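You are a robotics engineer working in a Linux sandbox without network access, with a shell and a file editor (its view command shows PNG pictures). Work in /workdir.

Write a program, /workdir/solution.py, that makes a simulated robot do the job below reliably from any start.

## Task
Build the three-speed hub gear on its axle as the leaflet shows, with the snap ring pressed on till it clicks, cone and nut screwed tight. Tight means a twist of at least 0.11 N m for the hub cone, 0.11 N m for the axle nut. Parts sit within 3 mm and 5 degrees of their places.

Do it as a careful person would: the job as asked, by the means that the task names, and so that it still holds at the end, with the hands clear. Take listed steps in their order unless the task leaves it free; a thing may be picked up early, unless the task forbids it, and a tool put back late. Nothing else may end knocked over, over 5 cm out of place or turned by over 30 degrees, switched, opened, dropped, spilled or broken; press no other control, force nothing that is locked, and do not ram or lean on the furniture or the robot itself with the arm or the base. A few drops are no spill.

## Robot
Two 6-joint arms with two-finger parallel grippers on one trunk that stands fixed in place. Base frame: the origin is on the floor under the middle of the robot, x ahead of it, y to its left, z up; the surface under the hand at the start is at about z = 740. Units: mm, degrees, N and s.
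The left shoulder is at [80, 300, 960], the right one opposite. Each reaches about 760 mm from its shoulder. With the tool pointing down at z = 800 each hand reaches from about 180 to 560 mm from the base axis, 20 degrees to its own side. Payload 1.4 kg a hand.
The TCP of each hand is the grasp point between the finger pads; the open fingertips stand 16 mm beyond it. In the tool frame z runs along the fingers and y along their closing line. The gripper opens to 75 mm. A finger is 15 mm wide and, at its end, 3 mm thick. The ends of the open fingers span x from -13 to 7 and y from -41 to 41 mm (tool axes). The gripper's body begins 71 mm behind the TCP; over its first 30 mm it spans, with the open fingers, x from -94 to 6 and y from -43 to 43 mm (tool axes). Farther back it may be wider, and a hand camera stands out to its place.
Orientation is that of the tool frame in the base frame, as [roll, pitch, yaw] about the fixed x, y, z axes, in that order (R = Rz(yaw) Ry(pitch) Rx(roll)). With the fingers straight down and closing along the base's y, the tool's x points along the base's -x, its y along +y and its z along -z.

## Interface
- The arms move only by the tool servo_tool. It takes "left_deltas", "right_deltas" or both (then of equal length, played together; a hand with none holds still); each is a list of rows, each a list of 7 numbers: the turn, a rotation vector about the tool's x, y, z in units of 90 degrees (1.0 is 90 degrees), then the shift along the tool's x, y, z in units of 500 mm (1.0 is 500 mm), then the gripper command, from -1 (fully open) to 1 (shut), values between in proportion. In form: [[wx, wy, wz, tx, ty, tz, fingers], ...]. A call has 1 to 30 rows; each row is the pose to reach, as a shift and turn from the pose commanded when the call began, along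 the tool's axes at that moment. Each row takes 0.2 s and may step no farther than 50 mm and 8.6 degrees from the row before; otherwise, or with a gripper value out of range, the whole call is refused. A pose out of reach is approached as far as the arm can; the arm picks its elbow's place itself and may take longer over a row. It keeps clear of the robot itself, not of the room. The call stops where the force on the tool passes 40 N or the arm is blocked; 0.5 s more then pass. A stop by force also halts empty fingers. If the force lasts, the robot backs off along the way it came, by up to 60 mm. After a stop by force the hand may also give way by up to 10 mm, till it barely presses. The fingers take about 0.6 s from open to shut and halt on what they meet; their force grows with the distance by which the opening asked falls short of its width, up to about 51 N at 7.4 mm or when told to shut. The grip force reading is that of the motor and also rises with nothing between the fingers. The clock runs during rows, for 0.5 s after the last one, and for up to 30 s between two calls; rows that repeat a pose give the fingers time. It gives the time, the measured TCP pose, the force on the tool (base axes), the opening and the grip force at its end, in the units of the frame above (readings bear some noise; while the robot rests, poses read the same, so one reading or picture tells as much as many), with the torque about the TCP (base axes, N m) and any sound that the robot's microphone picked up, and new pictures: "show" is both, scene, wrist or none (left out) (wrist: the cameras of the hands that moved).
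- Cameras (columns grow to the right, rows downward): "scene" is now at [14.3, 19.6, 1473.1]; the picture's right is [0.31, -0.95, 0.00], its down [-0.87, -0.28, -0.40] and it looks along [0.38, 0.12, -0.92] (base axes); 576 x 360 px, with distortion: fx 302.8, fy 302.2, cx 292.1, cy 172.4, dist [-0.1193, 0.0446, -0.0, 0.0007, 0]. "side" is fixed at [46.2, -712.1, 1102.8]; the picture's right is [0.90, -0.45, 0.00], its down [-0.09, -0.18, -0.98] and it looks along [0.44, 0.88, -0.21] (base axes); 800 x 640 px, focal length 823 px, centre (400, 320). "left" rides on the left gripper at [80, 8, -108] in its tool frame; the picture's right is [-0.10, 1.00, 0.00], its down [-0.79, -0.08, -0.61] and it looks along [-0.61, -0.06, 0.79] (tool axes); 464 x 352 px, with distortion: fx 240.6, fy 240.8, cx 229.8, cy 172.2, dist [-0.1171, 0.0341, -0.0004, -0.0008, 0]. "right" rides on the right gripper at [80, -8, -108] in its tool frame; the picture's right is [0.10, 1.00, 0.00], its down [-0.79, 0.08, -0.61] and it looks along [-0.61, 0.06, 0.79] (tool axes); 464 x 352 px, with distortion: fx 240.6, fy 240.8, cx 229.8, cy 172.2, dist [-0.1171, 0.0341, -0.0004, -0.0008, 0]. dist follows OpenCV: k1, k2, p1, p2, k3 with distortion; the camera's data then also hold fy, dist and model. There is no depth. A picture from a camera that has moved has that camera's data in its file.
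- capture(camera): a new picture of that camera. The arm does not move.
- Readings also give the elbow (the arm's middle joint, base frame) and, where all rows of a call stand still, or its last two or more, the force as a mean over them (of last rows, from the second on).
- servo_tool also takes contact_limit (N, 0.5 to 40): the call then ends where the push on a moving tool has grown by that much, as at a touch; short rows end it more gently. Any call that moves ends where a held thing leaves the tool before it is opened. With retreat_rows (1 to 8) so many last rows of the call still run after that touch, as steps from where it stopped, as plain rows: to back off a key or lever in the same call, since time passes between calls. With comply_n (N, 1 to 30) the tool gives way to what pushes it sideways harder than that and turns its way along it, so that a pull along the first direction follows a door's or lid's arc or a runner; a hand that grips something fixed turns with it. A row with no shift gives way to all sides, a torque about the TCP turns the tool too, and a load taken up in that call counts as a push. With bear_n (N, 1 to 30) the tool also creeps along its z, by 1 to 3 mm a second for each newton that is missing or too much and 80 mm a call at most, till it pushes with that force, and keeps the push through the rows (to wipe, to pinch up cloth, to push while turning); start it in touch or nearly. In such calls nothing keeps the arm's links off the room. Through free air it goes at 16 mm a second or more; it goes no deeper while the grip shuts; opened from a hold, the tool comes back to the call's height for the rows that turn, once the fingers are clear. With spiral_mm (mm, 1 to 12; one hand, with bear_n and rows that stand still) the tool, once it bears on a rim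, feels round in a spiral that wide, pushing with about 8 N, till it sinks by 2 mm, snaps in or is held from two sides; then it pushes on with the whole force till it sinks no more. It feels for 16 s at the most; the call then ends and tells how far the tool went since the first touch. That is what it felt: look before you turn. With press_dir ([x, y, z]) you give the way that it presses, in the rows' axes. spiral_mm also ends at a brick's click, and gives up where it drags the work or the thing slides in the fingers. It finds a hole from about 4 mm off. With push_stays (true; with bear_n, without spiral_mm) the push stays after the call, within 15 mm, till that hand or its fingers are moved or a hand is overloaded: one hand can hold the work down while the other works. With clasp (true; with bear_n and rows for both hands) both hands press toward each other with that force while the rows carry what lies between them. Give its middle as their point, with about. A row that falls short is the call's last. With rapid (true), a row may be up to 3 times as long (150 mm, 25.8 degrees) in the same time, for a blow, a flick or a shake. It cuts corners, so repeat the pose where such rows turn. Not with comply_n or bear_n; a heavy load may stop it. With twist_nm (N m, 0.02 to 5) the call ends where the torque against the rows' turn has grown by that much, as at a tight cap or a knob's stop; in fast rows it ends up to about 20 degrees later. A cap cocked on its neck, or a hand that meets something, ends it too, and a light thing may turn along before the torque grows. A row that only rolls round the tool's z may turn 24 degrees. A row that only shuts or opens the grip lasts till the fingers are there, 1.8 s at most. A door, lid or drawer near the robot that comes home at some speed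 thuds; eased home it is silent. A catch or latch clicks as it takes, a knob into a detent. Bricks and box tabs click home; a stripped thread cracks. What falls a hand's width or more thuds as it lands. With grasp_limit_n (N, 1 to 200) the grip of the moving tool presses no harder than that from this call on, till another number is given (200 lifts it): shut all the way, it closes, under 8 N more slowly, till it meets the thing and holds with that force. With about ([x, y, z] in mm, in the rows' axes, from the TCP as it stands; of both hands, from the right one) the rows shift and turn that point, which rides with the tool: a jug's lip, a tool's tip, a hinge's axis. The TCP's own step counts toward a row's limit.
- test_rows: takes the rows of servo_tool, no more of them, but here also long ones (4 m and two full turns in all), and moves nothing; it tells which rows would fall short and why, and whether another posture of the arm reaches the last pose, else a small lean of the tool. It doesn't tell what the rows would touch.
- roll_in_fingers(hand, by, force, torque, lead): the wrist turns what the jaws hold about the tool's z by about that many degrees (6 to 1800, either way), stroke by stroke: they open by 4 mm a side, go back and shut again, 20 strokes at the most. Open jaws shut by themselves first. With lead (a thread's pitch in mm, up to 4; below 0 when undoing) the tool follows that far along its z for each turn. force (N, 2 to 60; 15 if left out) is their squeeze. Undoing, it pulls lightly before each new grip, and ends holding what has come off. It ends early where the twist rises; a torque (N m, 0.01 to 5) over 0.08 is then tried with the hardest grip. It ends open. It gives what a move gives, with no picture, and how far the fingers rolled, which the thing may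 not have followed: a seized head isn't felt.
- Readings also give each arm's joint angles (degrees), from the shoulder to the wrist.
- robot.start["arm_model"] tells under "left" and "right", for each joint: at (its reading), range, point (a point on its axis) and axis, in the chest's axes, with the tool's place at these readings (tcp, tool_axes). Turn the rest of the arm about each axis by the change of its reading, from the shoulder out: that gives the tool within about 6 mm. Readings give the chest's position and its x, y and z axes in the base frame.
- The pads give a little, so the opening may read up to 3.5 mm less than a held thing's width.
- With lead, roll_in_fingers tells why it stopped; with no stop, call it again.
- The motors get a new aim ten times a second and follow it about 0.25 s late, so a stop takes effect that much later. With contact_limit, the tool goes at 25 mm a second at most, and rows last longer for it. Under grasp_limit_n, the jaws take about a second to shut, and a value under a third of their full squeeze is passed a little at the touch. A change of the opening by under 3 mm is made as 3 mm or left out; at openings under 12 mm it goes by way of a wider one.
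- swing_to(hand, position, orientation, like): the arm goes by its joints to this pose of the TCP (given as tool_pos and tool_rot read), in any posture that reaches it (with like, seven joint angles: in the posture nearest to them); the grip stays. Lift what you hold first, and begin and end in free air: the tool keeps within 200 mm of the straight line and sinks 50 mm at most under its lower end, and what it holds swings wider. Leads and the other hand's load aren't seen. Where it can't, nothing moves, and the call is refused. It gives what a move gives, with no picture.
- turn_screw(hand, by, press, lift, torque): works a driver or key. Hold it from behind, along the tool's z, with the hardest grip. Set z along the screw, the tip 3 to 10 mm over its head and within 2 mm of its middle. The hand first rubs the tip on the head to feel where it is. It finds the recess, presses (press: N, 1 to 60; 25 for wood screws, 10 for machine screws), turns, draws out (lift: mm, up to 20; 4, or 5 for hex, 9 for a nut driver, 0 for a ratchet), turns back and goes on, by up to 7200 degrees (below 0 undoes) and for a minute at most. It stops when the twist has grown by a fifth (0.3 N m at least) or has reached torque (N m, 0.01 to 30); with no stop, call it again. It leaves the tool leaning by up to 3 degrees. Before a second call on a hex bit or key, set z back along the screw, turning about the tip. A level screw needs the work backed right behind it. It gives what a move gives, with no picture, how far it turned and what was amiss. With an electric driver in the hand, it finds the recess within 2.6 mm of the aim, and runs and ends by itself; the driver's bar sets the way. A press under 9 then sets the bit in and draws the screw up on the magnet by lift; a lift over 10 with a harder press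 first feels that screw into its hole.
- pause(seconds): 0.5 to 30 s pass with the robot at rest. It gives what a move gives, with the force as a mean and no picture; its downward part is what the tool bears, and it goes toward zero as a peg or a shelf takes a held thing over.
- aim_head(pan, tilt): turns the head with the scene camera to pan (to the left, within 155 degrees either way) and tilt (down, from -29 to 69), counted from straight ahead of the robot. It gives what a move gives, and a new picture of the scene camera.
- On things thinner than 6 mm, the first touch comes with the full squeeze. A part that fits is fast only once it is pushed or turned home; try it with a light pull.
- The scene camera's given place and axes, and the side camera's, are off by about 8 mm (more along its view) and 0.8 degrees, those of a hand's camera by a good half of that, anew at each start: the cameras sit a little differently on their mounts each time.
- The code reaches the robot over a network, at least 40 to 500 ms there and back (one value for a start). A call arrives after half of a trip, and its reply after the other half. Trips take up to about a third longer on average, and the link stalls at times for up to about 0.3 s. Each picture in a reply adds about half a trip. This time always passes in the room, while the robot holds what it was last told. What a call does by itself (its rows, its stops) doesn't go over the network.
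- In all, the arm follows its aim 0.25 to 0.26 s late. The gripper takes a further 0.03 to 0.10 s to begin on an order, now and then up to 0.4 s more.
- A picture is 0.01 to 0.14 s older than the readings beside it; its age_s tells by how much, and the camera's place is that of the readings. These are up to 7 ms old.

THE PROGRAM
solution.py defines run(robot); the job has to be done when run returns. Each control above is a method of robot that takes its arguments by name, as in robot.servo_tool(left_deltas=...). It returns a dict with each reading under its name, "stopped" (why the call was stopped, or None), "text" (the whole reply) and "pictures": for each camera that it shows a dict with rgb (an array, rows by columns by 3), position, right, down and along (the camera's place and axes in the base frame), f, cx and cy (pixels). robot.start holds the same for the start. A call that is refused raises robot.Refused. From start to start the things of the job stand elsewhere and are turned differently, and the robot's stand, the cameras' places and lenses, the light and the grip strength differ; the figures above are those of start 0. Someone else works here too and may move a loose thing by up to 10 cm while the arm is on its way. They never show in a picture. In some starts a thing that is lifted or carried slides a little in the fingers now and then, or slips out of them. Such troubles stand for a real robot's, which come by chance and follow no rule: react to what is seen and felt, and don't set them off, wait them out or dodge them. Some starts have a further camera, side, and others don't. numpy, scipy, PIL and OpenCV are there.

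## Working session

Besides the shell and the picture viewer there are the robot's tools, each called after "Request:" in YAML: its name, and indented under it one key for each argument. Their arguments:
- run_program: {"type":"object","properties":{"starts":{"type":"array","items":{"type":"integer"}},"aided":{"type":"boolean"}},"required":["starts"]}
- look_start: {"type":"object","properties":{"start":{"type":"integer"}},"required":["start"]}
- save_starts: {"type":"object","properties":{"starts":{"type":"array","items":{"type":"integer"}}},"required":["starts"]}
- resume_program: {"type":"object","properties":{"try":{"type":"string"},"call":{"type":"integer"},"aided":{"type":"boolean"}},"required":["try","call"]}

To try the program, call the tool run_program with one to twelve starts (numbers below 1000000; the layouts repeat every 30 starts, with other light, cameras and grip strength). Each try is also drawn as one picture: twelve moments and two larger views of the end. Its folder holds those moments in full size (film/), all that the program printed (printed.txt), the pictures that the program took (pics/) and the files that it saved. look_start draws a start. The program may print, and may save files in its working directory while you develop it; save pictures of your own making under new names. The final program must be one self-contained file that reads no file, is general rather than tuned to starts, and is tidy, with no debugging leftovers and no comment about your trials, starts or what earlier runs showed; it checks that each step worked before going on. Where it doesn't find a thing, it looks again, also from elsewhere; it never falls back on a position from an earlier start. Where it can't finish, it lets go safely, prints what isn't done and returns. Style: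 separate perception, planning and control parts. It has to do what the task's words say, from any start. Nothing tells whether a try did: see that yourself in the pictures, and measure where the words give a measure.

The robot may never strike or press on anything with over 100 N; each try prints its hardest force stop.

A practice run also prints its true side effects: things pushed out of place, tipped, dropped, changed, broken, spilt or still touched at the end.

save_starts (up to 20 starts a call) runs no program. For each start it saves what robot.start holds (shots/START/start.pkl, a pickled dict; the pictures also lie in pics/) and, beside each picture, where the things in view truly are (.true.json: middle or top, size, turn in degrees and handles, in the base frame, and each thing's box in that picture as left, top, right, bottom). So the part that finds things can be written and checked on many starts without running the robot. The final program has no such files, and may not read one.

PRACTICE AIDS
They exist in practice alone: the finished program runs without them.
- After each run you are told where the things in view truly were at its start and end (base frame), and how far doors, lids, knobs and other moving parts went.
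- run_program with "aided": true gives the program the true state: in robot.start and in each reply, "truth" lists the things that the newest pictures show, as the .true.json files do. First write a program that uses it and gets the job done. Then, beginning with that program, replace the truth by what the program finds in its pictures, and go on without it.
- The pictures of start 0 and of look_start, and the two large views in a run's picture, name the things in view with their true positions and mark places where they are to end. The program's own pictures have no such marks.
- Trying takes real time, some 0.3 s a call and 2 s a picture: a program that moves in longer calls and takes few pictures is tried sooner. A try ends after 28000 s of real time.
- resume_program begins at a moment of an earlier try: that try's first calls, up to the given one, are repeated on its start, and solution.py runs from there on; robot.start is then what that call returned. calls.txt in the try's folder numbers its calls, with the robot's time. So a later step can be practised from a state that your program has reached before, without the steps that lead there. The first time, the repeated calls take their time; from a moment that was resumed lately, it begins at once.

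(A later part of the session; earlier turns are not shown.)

View /workdir/pics/a.png

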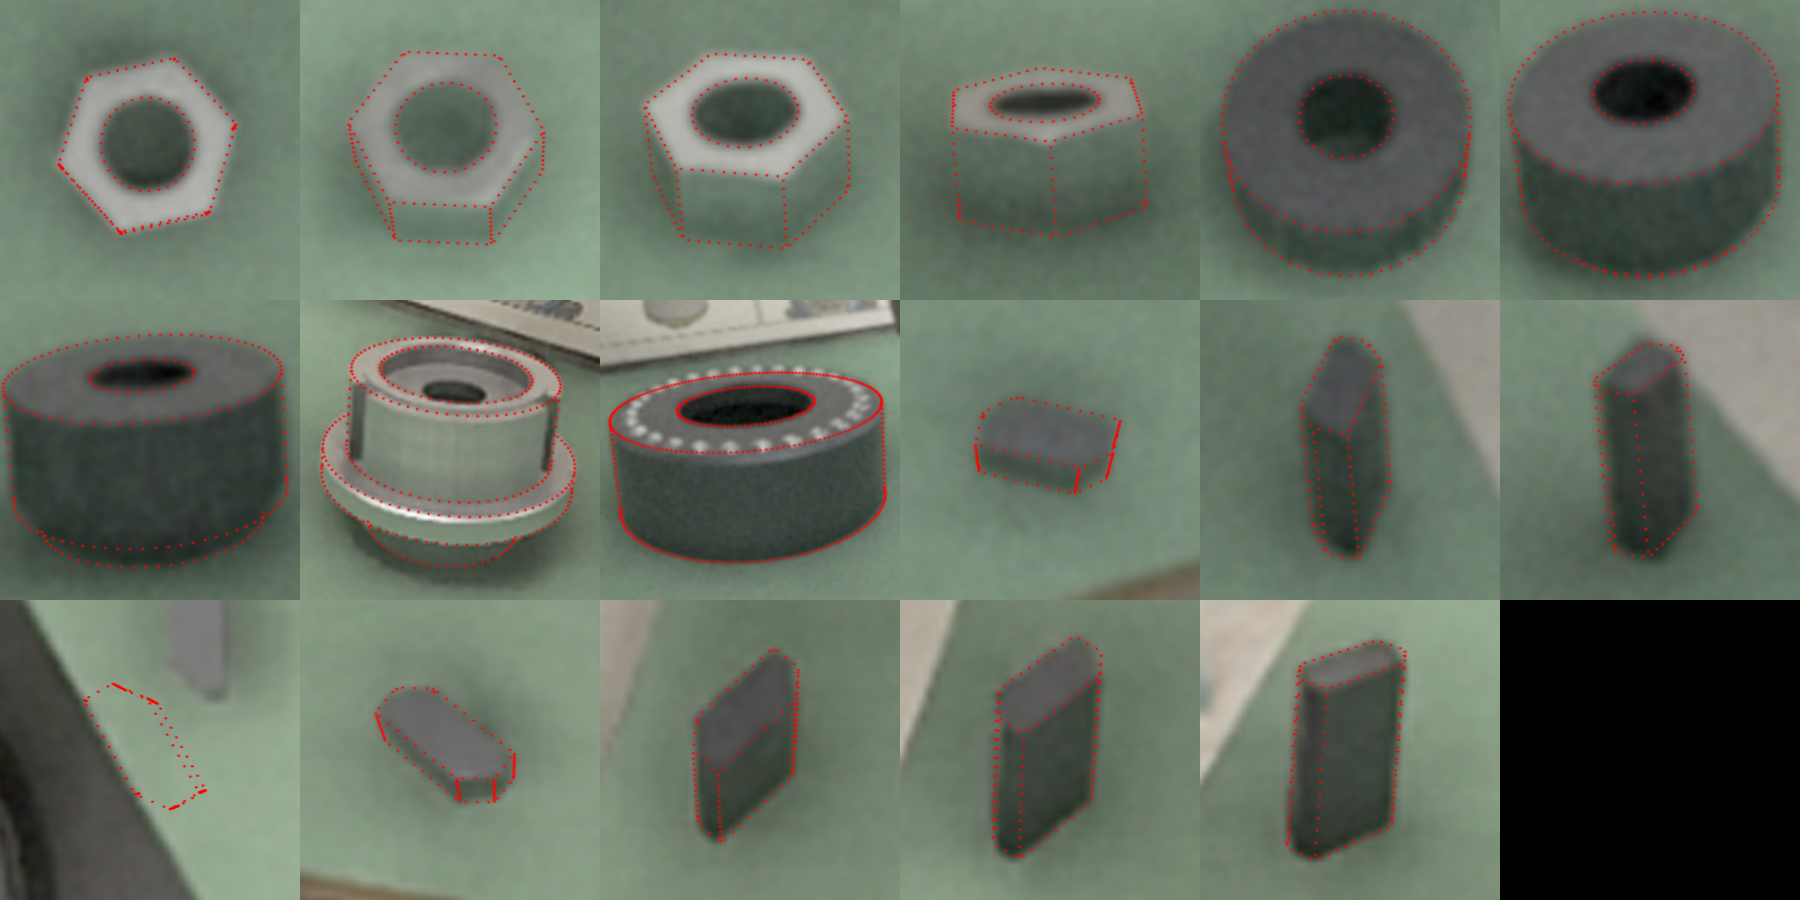

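```bash
cd /workdir; cat src/47_finding.py src/48_survey.py; cat dev/t1.py
```

```text
# ---------------------------------------------------------------------------
# Perception: finding things on the bench
# ---------------------------------------------------------------------------

def enclosing(points):
    """Middle, length, width and heading of the least rectangle round points on the bench."""
    middle, (length, width), yaw = cv2.minAreaRect(points[:, :2].astype(np.float32))
    return (np.r_[middle, TABLE], length, width, yaw) if length > width else (np.r_[middle, TABLE], width, length, yaw + 90)


def sight(view, shape, pose, doubt, others=()):
    """Fits a large shape to one view whose camera may be off by doubt millimetres at the shape."""
    distance = norm(pose[:3, 3] - view.pose[:3, 3])
    if doubt > 2:
        pose = slid(view, pose, match(view, shape, pose, doubt * view.focal[0] / distance, others)[0])
    view.slack = 0.01
    reaches = (6, 5, 4, 3, 2, 2) if doubt > 2 else (3, 2, 2)
    return fit(shape, pose, spread(doubt, doubt / 4), [view], others, reaches)


def is_steel_blue(contrast):
    return (contrast[..., 1] > 0.13) & (contrast[..., 1] > contrast[..., 0] + 0.03) & (contrast[..., 2] < -0.15)


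def is_wood(contrast):
    return (contrast[..., 0] > 0.25) & (contrast[..., 1] < 0.05)


def find_fixture(views):
    """The view and the fit that show best the fixture on which most views agree."""
    found = []
    for view in views:
        for pixels in blobs(is_steel_blue(view.contrast) & view.clear, 300):
            middle, length, width, yaw = enclosing(view.on_level(pixels[::5], TABLE + 7))
            if 70 < length < 145 and 45 < width < 115:
                guesses = [upright(middle, yaw + turn) for turn in range(0, 180, 10)]
                guess = max(guesses, key=lambda pose: match(view, FIXTURE, pose, 12, step=3)[1])
                found.append((view, sight(view, FIXTURE, guess, 12)))
    merits = np.array([max(0, one.score - 0.6) * one.samples for _, one in found])
    if not merits.any():
        raise Setback("the axle was not found")
    places = np.array([one.pose[:2, 3] for _, one in found])
    agreed = (np.linalg.norm(places[:, None] - places, axis=2) < 60) @ merits
    return found[np.argmax(merits * (agreed > 0.6 * agreed.max()))]


class Grid:
    """Cells that cover the bench within the arms' reach."""

    STEP = 4.0
    CELLS = np.stack(np.meshgrid(np.arange(60, 860, STEP), np.arange(-760, 760, STEP), indexing="ij"), -1)

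    @classmethod
    def votes(cls, views, masks, z):
        """For each cell at the level z, how many views have it in their mask, and how many see it at all."""
        coarse = cv2.resize(cls.CELLS, None, fx=0.2, fy=0.2, interpolation=cv2.INTER_AREA)
        points = np.c_[coarse.reshape(-1, 2), np.full(coarse.size // 2, z)]
        counts = np.zeros((*cls.CELLS.shape[:2], 2))
        for view, mask in zip(views, masks):
            seen = apply(inv(view.pose), points)
            pixels = np.where(seen[:, 2:] > 0.45 * np.linalg.norm(seen, axis=1)[:, None], view.pixels(seen), -1e4)
            pixels = cv2.resize(pixels.reshape(coarse.shape), cls.CELLS.shape[1::-1])
            both = np.dstack([mask & view.clear, view.clear]).astype(np.float32)
            counts += sample(both, pixels) * view.inside(pixels)[..., None]
        return counts[..., 0], counts[..., 1]

    @classmethod
    def points(cls, pixels):
        return cls.CELLS[pixels[:, 1], pixels[:, 0]]


def find_tray(views, shape):
    """The pose of the wooden tray that holds this job's flat parts."""
    wood, seen = Grid.votes(views, [is_wood(view.contrast) for view in views], TABLE + 10)
    best, pose = 0.0, None
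    for cells in blobs(cv2.morphologyEx(np.uint8(wood > 0.5 * seen + 0.3), cv2.MORPH_OPEN, np.ones((5, 5))), 1200):
        middle, length, width, yaw = enclosing(Grid.points(cells))
        if length < 330 and width < 260:
            near = sorted(views, key=lambda view: -len(view.edges(TRAY, upright(middle, yaw + 90))[0]))[:4]
            for guess in upright(middle, yaw + 90), upright(middle, yaw - 90):
                for one in (sight(view, shape, guess, 15) for view in near):
                    if one.score * one.samples > best and one.score > 0.3:
                        best, pose = one.score * one.samples, upright((*one.pose[:2, 3], TABLE), yaw_of(one.pose))
    if pose is None:
        raise Setback("the tray was not found")
    return pose


def calibrate_on(calibration, views, landmark, shape, doubts, least):
    """Adds the sightings of a landmark to the calibration, view by view."""
    left = list(views)
    for doubt in doubts:
        for view in list(left):
            place = calibration.places[landmark]
            if len(view.update().edges(shape, place)[0]) > 120:
                found = sight(view, shape, place, doubt)
                if found.score > least and found.samples > 100:
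                    calibration.add(view, landmark, found)
                    calibration.solve(2, settled=doubt < 10)
                    left.remove(view)
    for view in views:
        view.update()


def calibrate(bodies, views):
    """Finds the fixture and the tray, and with them the arms' errors."""
    calibration, tray = Calibration(bodies), loaded_tray()
    first, found = find_fixture(views)
    calibration.add(first, FIXTURE, found)
    calibration.solve(settled=False)
    calibrate_on(calibration, [view for view in views if view is not first], FIXTURE, FIXTURE, (40, 25), 0.62)
    calibration.places[TRAY] = find_tray([view.update() for view in views], tray)
    calibrate_on(calibration, views, TRAY, tray, (12,), 0.45)
    for landmark, shape, least in (FIXTURE, FIXTURE, 0.6), (TRAY, tray, 0.45):
        calibration.sightings = [one for one in calibration.sightings if one.landmark is not landmark]
        calibrate_on(calibration, views, landmark, shape, (5,), least)
    return calibration


class Part:
    def __init__(self, kind, pose):
        self.kind, self.pose = kind, pose
        self.carrier = None

    @property
    def middle(self):
        return apply(self.pose, UP * self.kind.height / 2)

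    @property
    def body(self):
        return self.kind.shape, self.pose

    @property
    def carriers(self):
        return [] if self.carrier is None else [self.carrier, *self.carrier.carriers]

    @property
    def lying(self):
        return tilt_of(self.pose) > 45


def resting_poses(kind, foot):
    """The ways in which a part may rest on a spot."""
    poses = [upright(foot, yaw) for yaw in np.arange(0, kind.period or 1, 22.5 if kind.radius < 15 else 20)]
    if kind in LYING:
        lying = frame(UP * LYING[kind], rot((90, 0, 0))) @ frame(-UP * kind.height / 2)
        poses += [upright(foot, yaw) @ lying for yaw in np.arange(0, 180, 22.5)]
    return poses


def colour_match(colour, contrast):
    """How well (0 to 1) the mean tints of a patch suit a colour."""
    red, blue, light = contrast
    margins = {BRASS: [-0.22 - blue], BLUE: [blue - red - 0.2],
               DARK: [-0.3 - light, 0.24 - blue + red, blue + 0.2], SILVER: [light + 0.45, 0.24 - blue + red, blue + 0.15]}
    return float(np.clip(0.65 + 4 * min(margins[colour]), 0.1, 1))


class Backdrop:
    """A view in which the bench, the bare tray and the fixture's plate count as background."""

    def __init__(self, view, fixture, tray, known):
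        self.view = view
        self.foreign = np.clip(2.2 * stands_out(view.contrast) - 0.8, 0, 1)
        self.free = view.clear & ~silhouette(view, [*known, (FIXTURE_FITTINGS, fixture), (TRAY_FITTINGS, tray)], 3)
        for base, scale in ((TRAY, tray), (0.25, 0.5, 9)), ((FIXTURE_PLATE, fixture), (0.3, 0.3, 1.2)):
            cover = silhouette(view, [base], 1) & self.free
            if cover.sum() > 100:
                usual = np.median(view.contrast[cover], axis=0)
                unlike = np.clip(2 * np.linalg.norm((view.contrast - usual) / scale, axis=2) - 1, 0, 1)
                self.foreign = np.where(cover, np.minimum(unlike, self.foreign), self.foreign)
                self.free &= ~cover | (cv2.erode(np.uint8(cover), np.ones((5, 5))) > 0) | (view.contrast[..., 2] < -0.8)

    def shows(self, point):
        pixel = self.view.project(point)[0]
        return (self.view.inside(pixel, 8) and sample(np.uint8(self.free) * 255, pixel + ngon(4, 6)[None]).mean() > 110
                and not PEDESTAL.hides(point[None], self.view.pose[:3, 3], 5)[0])

    def likeness(self, kind, pose):
        """How well (0 to 1) a part explains the patch that it covers."""
        left, top = np.maximum(self.view.project(pose[:3, 3])[0].astype(int) - 110, 0)
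        window = np.s_[top:top + 220, left:left + 220]
        inside = np.float32(silhouette(self.view, [(kind.shape, pose)])[window])
        near = (cv2.dilate(inside, np.ones((7, 7))) > 0) & self.free[window]
        if (inside * near).sum() < max(4, 0.5 * inside.sum()):
            return 0.0
        seen, expected = self.foreign[window][near], cv2.GaussianBlur(inside, (0, 0), 0.7)[near]
        missing = np.maximum(expected - seen, 0).sum() * (0.25 if kind.colour == SILVER else 1)
        shared = np.minimum(seen, expected)
        overlap = shared.sum() / (seen.sum() + missing + 1e-6)
        tint = shared ** 3 @ self.view.contrast[window][near] / ((shared ** 3).sum() + 1e-6)
        return overlap ** 2 * colour_match(kind.colour, tint)

    def patches(self):
        """The small foreign patches: their middle pixels, their widths as angles, and their tints."""
        for pixels in blobs((self.foreign > 0.6) & self.free, 7):
            ground = self.view.on_level(pixels, TABLE)
            ahead = ground.mean(0) - self.view.pose[:3, 3]
            depth, width = np.ptp(ground @ rot(UP * heading(ahead)), axis=0)[:2]
            if width < 90 and depth < 150 and norm(ahead) < 640:
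                yield pixels.mean(0), width / norm(ahead), self.view.contrast[pixels[:, 1], pixels[:, 0]].mean(0)


def support(spot, fixture, tray):
    """The height of what a part on the spot would stand on."""
    for shape, pose, height in (TRAY, tray, 16), (TRAY, tray, 10), (FIXTURE_PLATE, fixture, 7.25):
        point = np.r_[apply(inv(pose), spot)[:2], height - 0.5]
        if shape.hides(point[None], point + 100 * UP + 1e-3, 0)[0]:
            return TABLE + height
    return TABLE


def spots(kind, patches, fixture, tray):
    """Where patches of a kind's size and colour lie on the bench."""
    seeds = []
    for view, (pixel, angle, tint) in patches:
        level = support(view.on_level(pixel, TABLE + 9 + kind.shows_at)[0], fixture, tray)
        spot = view.on_level(pixel, level + kind.shows_at)[0]
        distance = norm(spot - view.pose[:3, 3])
        if -5 - 0.3 * kind.radius < angle * distance / 2 - kind.radius < 6 and colour_match(kind.colour, tint) > 0.25:
            seeds.append([*spot[:2], level, 1 / distance])
    seeds = np.reshape(seeds, (-1, 4))
    while len(seeds):
        close = np.linalg.norm(seeds[:, None, :2] - seeds[:, :2], axis=2) < 9 + 0.4 * kind.radius
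        members = close[np.argmax(close @ seeds[:, 3])]
        yield np.median(seeds[members, :3], axis=0)
        seeds = seeds[~members]


def identify(kind, spot, backdrops):
    """How well a part of the kind, resting near the spot, suits the nearest views, and that part."""
    backdrops = sorted(backdrops, key=lambda one: norm(one.view.pose[:3, 3] - spot))
    near = list(itertools.islice((one for one in backdrops if one.shows(spot + kind.shows_at * UP)), 4))
    if not near:
        return 0.0, None
    poses = resting_poses(kind, spot)
    spans = [(6 + 0.2 * kind.radius) * one.view.focal[0] / norm(one.view.pose[:3, 3] - spot) for one in near]
    shifts = [[match(one.view, kind.shape, pose, span, step=1) for one, span in zip(near, spans)] for pose in poses]
    best = np.argmax([sum(merit for _, merit in one) for one in shifts])
    scores, places = [], []
    for one, (shift, _) in zip(near, shifts[best]):
        one.view.slack, start = 0.01, slid(one.view, poses[best], shift)
        found = fit(kind.shape, start, spread((2, 2, 0.1), (0.1, 0.1, 8), start), [one.view], reaches=(2, 2))
        scores.append(one.likeness(kind, found.pose) * found.score)
        places.append(found.pose[:3, 3])
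    pose = frame(np.average(places, 0, np.square(scores) + 1e-9), poses[best][:3, :3])
    return sum(sorted(scores)[-3:]) / (min(3, len(scores)) + 0.3), Part(kind, pose)


def within_reach(point):
    return min(norm(point[:2] - (60, side)) for side in (300, -300)) < 720 and abs(point[1]) < 680


def find_parts(views, wanted, fixture, tray, known):
    """The likeliest parts of the wanted kinds, each with its score."""
    backdrops = [Backdrop(view, fixture, tray, known) for view in views]
    patches = [(one.view, patch) for one in backdrops for patch in one.patches()]
    guesses = [identify(kind, spot, backdrops) for kind in wanted
               for spot in spots(kind, patches, fixture, tray) if within_reach(spot)]
    chosen = []
    for score, part in sorted(guesses, key=lambda guess: -guess[0]):
        if (score > 0.08 and sum(other.kind is part.kind for _, other in chosen) < wanted[part.kind] and
                all(norm((part.middle - other.middle)[:2]) > 0.7 * (part.kind.radius + other.kind.radius) for _, other in chosen)):
            chosen.append((score, part))
    return chosen, guesses


def find_clutter(views, known):
    """Points on the outside of whatever else stands on the bench, and the cells that lie well within the bare bench."""
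    foreign = [(stands_out(view.contrast) > 0.5) & ~silhouette(view, known, 5) for view in views]
    votes, seen = Grid.votes(views, foreign, TABLE)
    bench = cv2.morphologyEx(np.uint8(seen - votes > 0.7 * seen + 0.4), cv2.MORPH_OPEN, np.ones((7, 7)))
    standing = cv2.fillConvexPoly(np.zeros_like(bench), cv2.convexHull(cv2.findNonZero(bench)), 1)
    standing = cv2.erode(standing, np.ones((7, 7)), borderValue=0) & np.uint8(votes > 0.9)
    points = []
    for z in np.arange(TABLE + 4, TABLE + 260, 10):
        votes, seen = Grid.votes(views, foreign, z) if z < TABLE + 160 else (votes, seen)
        above = cv2.morphologyEx(standing & np.uint8(seen - votes < 0.6 + 0.1 * seen), cv2.MORPH_OPEN, np.ones((2, 2)))
        outside = (standing > cv2.erode(above, np.ones((3, 3)))) & (z > TABLE + 4)
        points.append(np.c_[Grid.CELLS[outside], np.full(outside.sum(), z)])
        standing = above
    return np.concatenate(points), Grid.CELLS[::7, ::7][cv2.erode(bench, np.ones((21, 21)))[::7, ::7] > 0]


class Bench:
    """What is known of the things on the bench."""

    def __init__(self, calibration):
        self.calibration = calibration
        self.fixture, self.tray = calibration.places[FIXTURE], calibration.places[TRAY]
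        self.on_tray = [Part(kind, self.tray @ pose) for kind, pose in ON_TRAY]
        self.loose, self.built = [], [Part(AXLE, self.fixture)]
        self.clutter, self.bare = np.zeros((0, 3)), np.zeros((0, 2))

    @property
    def axle(self):
        return self.fixture[:3, 3]

    def bodies(self, without=()):
        return [(TRAY, self.tray)] + [part.body for part in self.on_tray + self.loose + self.built if part not in without]

    def riders(self, carrier):
        """The parts that turn with a part on the axle."""
        return [part for part in self.built if carrier in part.carriers]

    def move(self, part, pose):
        motion = pose @ inv(part.pose)
        for one in part, *self.riders(part):
            one.pose = motion @ one.pose

    def sites(self, step):
        """The places of a step that are still empty."""
        sites = [Site(step, carrier, offset) for carrier in self.built if carrier.kind is step.carrier for offset in step.offsets]
        return [site for site in sites if all(norm((part.pose - site.seat())[:2, 3]) > 8 for part in self.built if part.kind is step.kind)]

    def take_stock(self, views):
        """Finds the loose parts that are not yet built in, and the clutter."""
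        wanted = collections.Counter(LOOSE) - collections.Counter(part.kind for part in self.built)
        known = [part.body for part in self.on_tray + self.built[1:]]
        self.loose = [part for _, part in find_parts(views, wanted, self.fixture, self.tray, known)[0]]
        self.clutter, self.bare = find_clutter(views, self.bodies())


from dv import *
import time,os
def load(n,d='014'):
    st,B,mk=offline(f'../runs/{d}_start{n}/log.pkl');V=mk();return calibrate(list(B.values()),V),V
def align(cal,n):
    T={t['name']:t for t in truth(n)}['cage plate'];return cal.places[TRAY]@ON_TRAY[3][1]@inv(upright((*T['centre'][:2],760),T['yaw']+90))
if __name__=='__main__':
  for n in map(int,sys.argv[1:]):
    cal,V=load(n);t=time.time();F,Tr=cal.places[FIXTURE],cal.places[TRAY];K=[(k.shape,Tr@p) for k,p in ON_TRAY]
    C,G=find_parts(V,LOOSE,F,Tr,K);A=align(cal,n);G=sorted([g for g in G if g[1]],key=lambda g:-g[0]);t1=time.time()-t
    P=find_clutter(V,[(FIXTURE,F),(TRAY,Tr)]+K+[p.body for s,p in C])
    o=f'== {n} t {t1:.1f} {time.time()-t:.1f} {len(C)} {len(P)}\n';used=set()
    for T in truth(n):
        if T['name'] in [k.name for k in LOOSE]:
            c=apply(A,T['centre']);g=[(s,p) for s,p in G if norm(p.middle[:2]-c[:2])<20];used|={id(p) for s,p in g}
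            r=[(s,p) for s,p in g if p.kind.name==T['name']];w=[(s,p) for s,p in g if p.kind.name!=T['name']]
            o+=f"{T['name'].split()[-1]} "+(f"{r[0][0]:.2f}@{norm(r[0][1].middle-c):.0f}"+('L' if r[0][1].lying else '')+('' if r[0] in C else '!!') if r else 'MISS')+(f"/{w[0][1].kind.name.split()[-1]}{w[0][0]:.2f}" if w and w[0][0]>.25 else '')+'; '
    print(o,'\n  rest:',' '.join(f"{p.kind.name.split()[-1]}{s:.2f}({p.middle[0]:.0f},{p.middle[1]:.0f})" for s,p in [(s,p) for s,p in G if id(p) not in used and s>.1][:7]))
    im=np.zeros((400,760,3),np.uint8);px=lambda p:(int((760-p[1])/2),int((860-p[0])/2))
    for p in P:cv2.circle(im,px(p),1,(int(min(255,60+(p[2]-740)*1.3)),int(max(0,200-(p[2]-740))),60),-1)
    for s,T in [(TRAY,Tr),(FIXTURE,F)]+[p.body for s,p in C]:
        for h in s.hulls:cv2.polylines(im,[cv2.convexHull(np.array([px(p) for p in apply(T,h)]))],True,(255,255,255))
    cv2.imwrite(f'/tmp/m{n}.png',im[...,::-1])
```

```bash
cd /workdir && wc -l src/* dev/*.py
```

```text
    13 src/00_head.py
   118 src/10_geometry.py
    83 src/20_kinematics.py
   126 src/30_shapes.py
    52 src/32_models.py
    88 src/34_parts.py
    45 src/36_leaflet.py
   278 src/40_vision.py
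    46 src/42_colour.py
   126 src/45_calibration.py
   119 src/47_finding.py
   204 src/48_survey.py
   100 src/49_gauging.py
   259 src/50_planning.py
   160 src/60_arm.py
   320 src/70_handling.py
    40 dev/base.py
    51 dev/devkit.py
    19 dev/dimfit.py
    56 dev/dims.py
    67 dev/dv.py
    11 dev/ed.py
    51 dev/fing.py
    17 dev/fx.py
    14 dev/fxall.py
    31 dev/geo1.py
    22 dev/geo2.py
    27 dev/kerr.py
    56 dev/kerr2.py
    29 dev/kin.py
  2188 dev/lib.py
    11 dev/mont.py
    15 dev/plot.py
    13 dev/sn.py
    10 dev/steps.py
    14 dev/stiff.py
    23 dev/t1.py
     8 dev/t2.py
    15 dev/t3.py
    22 dev/t4.py
    48 dev/t5.py
    20 dev/t6.py
    34 dev/tray.py
    33 dev/truecam.py
   126 dev/vis.py
    17 dev/x1.py
    16 dev/x2.py
    20 dev/x3.py
    13 dev/x4.py
    16 dev/x5.py
     9 dev/x6.py
    39 dev/x_ctl.py
    14 dev/x_sweep.py
  5352 total
```

```bash
cd /workdir && cat src/00_head* src/10_geometry* src/30_shapes* src/32_models*
```

```text
"""Builds the three-speed hub gear on its axle."""

import collections
import functools
import itertools
import math

import cv2
import numpy as np
from scipy.linalg import block_diag
from scipy.spatial import ConvexHull, cKDTree
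from scipy.spatial.transform import Rotation

# ---------------------------------------------------------------------------
# Geometry: millimetres and degrees, poses as 4 x 4 matrices
# ---------------------------------------------------------------------------

TABLE = 740.0
UP = np.array([0.0, 0.0, 1.0])


def rot(vector):
    """Rotation matrix of a rotation vector."""
    return cv2.Rodrigues(np.radians(np.asarray(vector, float)))[0]


def rotvec(R):
    """Rotation vector of a rotation matrix."""
    w = np.array([R[2, 1] - R[1, 2], R[0, 2] - R[2, 0], R[1, 0] - R[0, 1]]) / 2
    sine, cosine = np.linalg.norm(w), (np.trace(R) - 1) / 2
    if sine < 1e-4 and cosine < 0:
        return np.degrees(cv2.Rodrigues(R)[0].ravel())
    return np.degrees(w * (np.arctan2(sine, cosine) / sine if sine > 1e-12 else 1))


def frame(position=(0, 0, 0), R=None):
    T = np.eye(4)
    T[:3, 3] = position
    if R is not None:
        T[:3, :3] = R
    return T


def twist(x):
    """Pose of a shift x[:3] and a rotation vector x[3:]."""
    return frame(x[:3], rot(x[3:6]))


def untwist(T):
    return np.r_[T[:3, 3], rotvec(T[:3, :3])]


def inv(T):
    return np.linalg.inv(T)


def apply(T, points):
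    return np.asarray(points, float) @ T[:3, :3].T + T[:3, 3]


def shifted(T, shift):
    """T moved along the axes of the base frame."""
    return frame(shift) @ T


def raised(T, height):
    return shifted(T, UP * height)


def turned(T, vector, about):
    """T turned by a rotation vector about a point of the base frame."""
    return frame(about, rot(vector)) @ frame(-np.asarray(about, float)) @ T


def between(A, B, part):
    """The pose that lies the given part of the way from A to B."""
    R = A[:3, :3] @ rot(rotvec(A[:3, :3].T @ B[:3, :3]) * part)
    return frame(A[:3, 3] + (B[:3, 3] - A[:3, 3]) * part, R)


def upright(position, yaw=0.0):
    return frame(position, rot(UP * yaw))


def leaning(position, azimuth, pitch):
    """Tool pose with a level closing line, the fingers leaning out by pitch toward azimuth."""
    return frame(position, rot(UP * azimuth) @ rot((0, -pitch, 0)) @ np.diag([-1.0, 1.0, -1.0]))


def heading(vector):
    return np.degrees(np.arctan2(vector[1], vector[0]))


def direction(azimuth):
    return rot(UP * azimuth)[:, 0]


def yaw_of(T):
    return np.degrees(np.arctan2(T[1, 0] - T[0, 1], T[0, 0] + T[1, 1]))


def tilt_of(T):
    return np.degrees(np.arccos(np.clip(T[2, 2], -1, 1)))


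def azimuth_of(tool):
    return heading(tool[:3, 1]) - 90


def wrap(angle, period=360.0):
    return (angle + period / 2) % period - period / 2


def norm(vector):
    return float(np.linalg.norm(vector))


def unit(vector):
    return vector / norm(vector)


def ngon(radius, corners, phase=0.0, centre=(0, 0)):
    angles = np.radians(phase) + np.arange(corners) * 2 * np.pi / corners
    return np.c_[np.cos(angles), np.sin(angles)] * radius + centre


def rectangle(length, width, centre=(0, 0), yaw=0.0):
    corners = np.array([[1, 1], [-1, 1], [-1, -1], [1, -1]]) * (length / 2, width / 2)
    return corners @ rot(UP * yaw)[:2, :2].T + centre


# ---------------------------------------------------------------------------
# Models of the things, in their own frames (z up, origin under the middle)
# ---------------------------------------------------------------------------

class Shape:
    """Upright cylinders and convex solids, with sample points on the edges that a camera can see."""

    def __init__(self, spacing=1.5):
        self.spacing = spacing
        self.points = np.zeros((0, 3))
        self.tangents = np.zeros((0, 3))
        self.cylinders = []
        self.solids = []

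    def _samples(self, length, least):
        return max(least, round(length / self.spacing))

    def _edge(self, points, tangents):
        self.points = np.r_[self.points, points]
        self.tangents = np.r_[self.tangents, tangents]
        return self

    def line(self, start, end):
        span = np.subtract(end, start)
        n = self._samples(norm(span), 1)
        return self._edge(start + np.outer((np.arange(n) + 0.5) / n, span), np.tile(span / norm(span), (n, 1)))

    def circle(self, radius, z, centre=(0, 0)):
        x, y = ngon(1, self._samples(2 * np.pi * radius, 10)).T
        return self._edge(np.c_[x, y, 0 * x] * radius + (*centre, z), np.c_[-y, x, 0 * x])

    def outline(self, corners, z):
        for start, end in zip(corners, np.roll(corners, -1, 0)):
            self.line(np.r_[start, z], np.r_[end, z])
        return self

    def cylinder(self, radius, low, high, centre=(0, 0), rims=(True, True), flanks=True):
        self.cylinders.append((*centre, radius, low, high, self._samples(high - low, 2) if flanks else 0))
        for z, seen in zip((low, high), rims):
            if seen:
                self.circle(radius, z, centre)
        return self

    def solid(self, corners):
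        """A convex body that hides things but has no edges of its own."""
        corners = np.asarray(corners, float)
        self.solids.append((np.unique(ConvexHull(corners).equations.round(4), axis=0), corners))
        return self

    def prism(self, corners, low, high):
        self.solid([(*corner, z) for corner in corners for z in (low, high)])
        for corner in corners:
            self.line(np.r_[corner, low], np.r_[corner, high])
        return self.outline(corners, low).outline(corners, high)

    def join(self, other, pose):
        """Adds another shape that stands upright at the pose."""
        for x, y, radius, low, high, n in other.cylinders:
            self.cylinders.append((*apply(pose, (x, y, 0))[:2], radius, low + pose[2, 3], high + pose[2, 3],
                                   n and self._samples(high - low, 2)))
        for _, corners in other.solids:
            self.solid(apply(pose, corners))
        some = slice(None, None, max(1, round(self.spacing / other.spacing)))
        return self._edge(apply(pose, other.points[some]), other.tangents[some] @ pose[:3, :3].T)

    def edges(self, eye):
        """Points and tangents of all edges, with the cylinders' flanks as seen from eye."""
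        points, tangents = [self.points], [self.tangents]
        for x, y, radius, low, high, n in self.cylinders:
            toward = math.atan2(eye[1] - y, eye[0] - x)
            spread = math.acos(min(1, radius / max(1e-6, math.hypot(eye[0] - x, eye[1] - y))))
            for angle in (toward + spread, toward - spread):
                foot = (x + radius * math.cos(angle), y + radius * math.sin(angle), low)
                points.append(foot + np.outer((np.arange(n) + 0.5) / max(n, 1), UP * (high - low)))
                tangents.append(np.tile(UP, (n, 1)))
        return np.concatenate(points), np.concatenate(tangents)

    def hides(self, points, eye, grow):
        """Which of the points the shape, grown by so much, hides from eye."""
        rays, hidden = eye - points, np.zeros(len(points), bool)
        with np.errstate(all="ignore"):
            a = (rays[:, :2] ** 2).sum(1)
            for x, y, radius, low, high, _ in self.cylinders:
                offsets = points[:, :2] - (x, y)
                b = (offsets * rays[:, :2]).sum(1)
                root = np.sqrt(b * b - a * ((offsets ** 2).sum(1) - (radius + grow) ** 2))
                under, over = (low - grow - points[:, 2]) / rays[:, 2], (high + grow - points[:, 2]) / rays[:, 2]
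                enter = np.maximum(np.maximum((-b - root) / a, np.minimum(under, over)), 0)
                hidden |= enter < np.minimum(np.minimum((-b + root) / a, np.maximum(under, over)), 1)
            for planes, _ in self.solids:
                slopes = rays @ planes[:, :3].T
                cuts = (grow - planes[:, 3] - points @ planes[:, :3].T) / slopes
                hidden |= np.where(slopes < 0, cuts, 0).max(1, initial=0) < np.where(slopes >= 0, cuts, 1).min(1, initial=1)
        return hidden

    def hulls(self):
        """The corners of each convex body."""
        rounds = [np.array([(*corner, z) for corner in ngon(radius, 24, 0, (x, y)) for z in (low, high)])
                  for x, y, radius, low, high, _ in self.cylinders]
        return rounds + [corners for _, corners in self.solids]

    def cloud(self):
        """Points all over the surface."""
        points = []
        for corners in self.hulls:
            step = np.clip(np.ptp(corners, axis=0).max() / 20, 2.5, 14)
            for a, b, c in corners[ConvexHull(corners).simplices]:
                n = math.ceil(max(norm(b - a), norm(c - a), norm(c - b)) / step)
                i, j = np.triu_indices(n + 1)
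                points.append(a + np.outer(i / n, b - a) + np.outer(1 - j / n, c - a))
        points = np.concatenate(points)
        step = np.clip(np.ptp(points, axis=0).max() / 50, 2, 12)
        return points[np.unique((points / step).round(), axis=0, return_index=True)[1]]


class Outline(Shape):
    """A shape of which only the edges against the background count."""

    def edges(self, eye):
        points, tangents = super().edges(eye)
        rim = ~self.hides(2 * points - eye, eye, -0.1)
        return points[rim], tangents[rim]


def mirrored(points, opening):
    """Points of one finger (y counted from its pad), placed on both fingers."""
    return [(np.array(points, float) + (0, opening / 2, 0)) * (1, side, 1) for side in (1, -1)]


def finger_outline(opening):
    """The edges of the fingers that the hand's own camera sees."""
    shape = Shape(2)
    for chain in ([(4.87, 0, 16.45), (4.87, 3.34, 16.45), (5.57, 7.77, -11.25), (5.51, 23.16, -48)],
                  [(5.58, 3.36, -50), (4.87, 0, 16.45), (-5.98, 0, 14.33), (-20.68, 0.5, 0),
                   (-40.42, 1.86, -22), (-56.06, 2.78, -40)]):
        for points in mirrored(chain, opening):
            for start, end in zip(points, points[1:]):
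                shape.line(start, end)
    return shape


def box(x, y, z):
    return list(itertools.product(x, y, z))


@functools.lru_cache(maxsize=None)
def hand_shape(opening, with_camera=True):
    """The gripper's bodies in the tool frame."""
    sections = [[(front, inner, z), (front, outer, z), (back, rear, z), (back, inner, z)] for z, front, back, inner, outer, rear in
                ((16.9, 5.24, -5.37, 0, 3.34, 2.72), (-11.25, 5.53, -30.8, 1.3, 7.77, 8.38), (-48, 5.54, -66.1, 3.3, 23.2, 22.4))]
    shape = Outline(2)
    for corners in (sections[0] + sections[1], sections[1] + sections[2], box((-92, 6), (3, 24), (-70, -48))):
        for finger in mirrored(corners, opening):
            shape.solid(finger)
    for tip, middle, root in zip(*(mirrored(section, opening) for section in sections)):
        for start, end in (*zip(tip, np.roll(tip, 1, 0)), *zip(tip, middle), *zip(middle, (middle + root) / 2)):
            shape.line(start, end)
    shape.solid(box((-94, 6), (-45, 45), (-130, -56)))
    if with_camera:
        shape.solid(apply(frame((80, 0, -108), rot((0, -37.7, 0))), box((-22, 22), (-30, 30), (-27, 1))))
        shape.solid(box((-25, 90), (-25, 25), (-140, -115))).solid(box((-78, 35), (-35, 35), (-205, -130)))
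    return shape


FINGERTIP = np.array([(5.24, 0, 16.9), (-5.37, 0, 16.9)])
PEDESTAL = Shape().solid(box((-160, 162), (-418, 418), (845, 895)))
FIXTURE = (Shape(2.5).prism(rectangle(64, 96), 0, 7.25).prism(rectangle(39.5, 39.5), 7.25, 28.2)
           .cylinder(12.76, 28.2, 40.8).cylinder(8.6, 40.8, 59).cylinder(8.57, 59, 69.6, rims=(False, True))
           .cylinder(4.67, 69.6, 145, rims=(False, False)).circle(3.66, 146.7))
FIXTURE_PLATE = Shape().solid(box((-32, 32), (-48, 48), (0, 7.25)))
FIXTURE_FITTINGS = Shape().solid(box((-18, 18), (-18, 18), (7, 28))).cylinder(12, 28, 70).cylinder(4.7, 70, 147)
for bolt in rectangle(40.1, 74.3):
    FIXTURE.circle(4.9, 11.45, bolt)
    FIXTURE_FITTINGS.cylinder(4.9, 7.25, 11.45, bolt)
```

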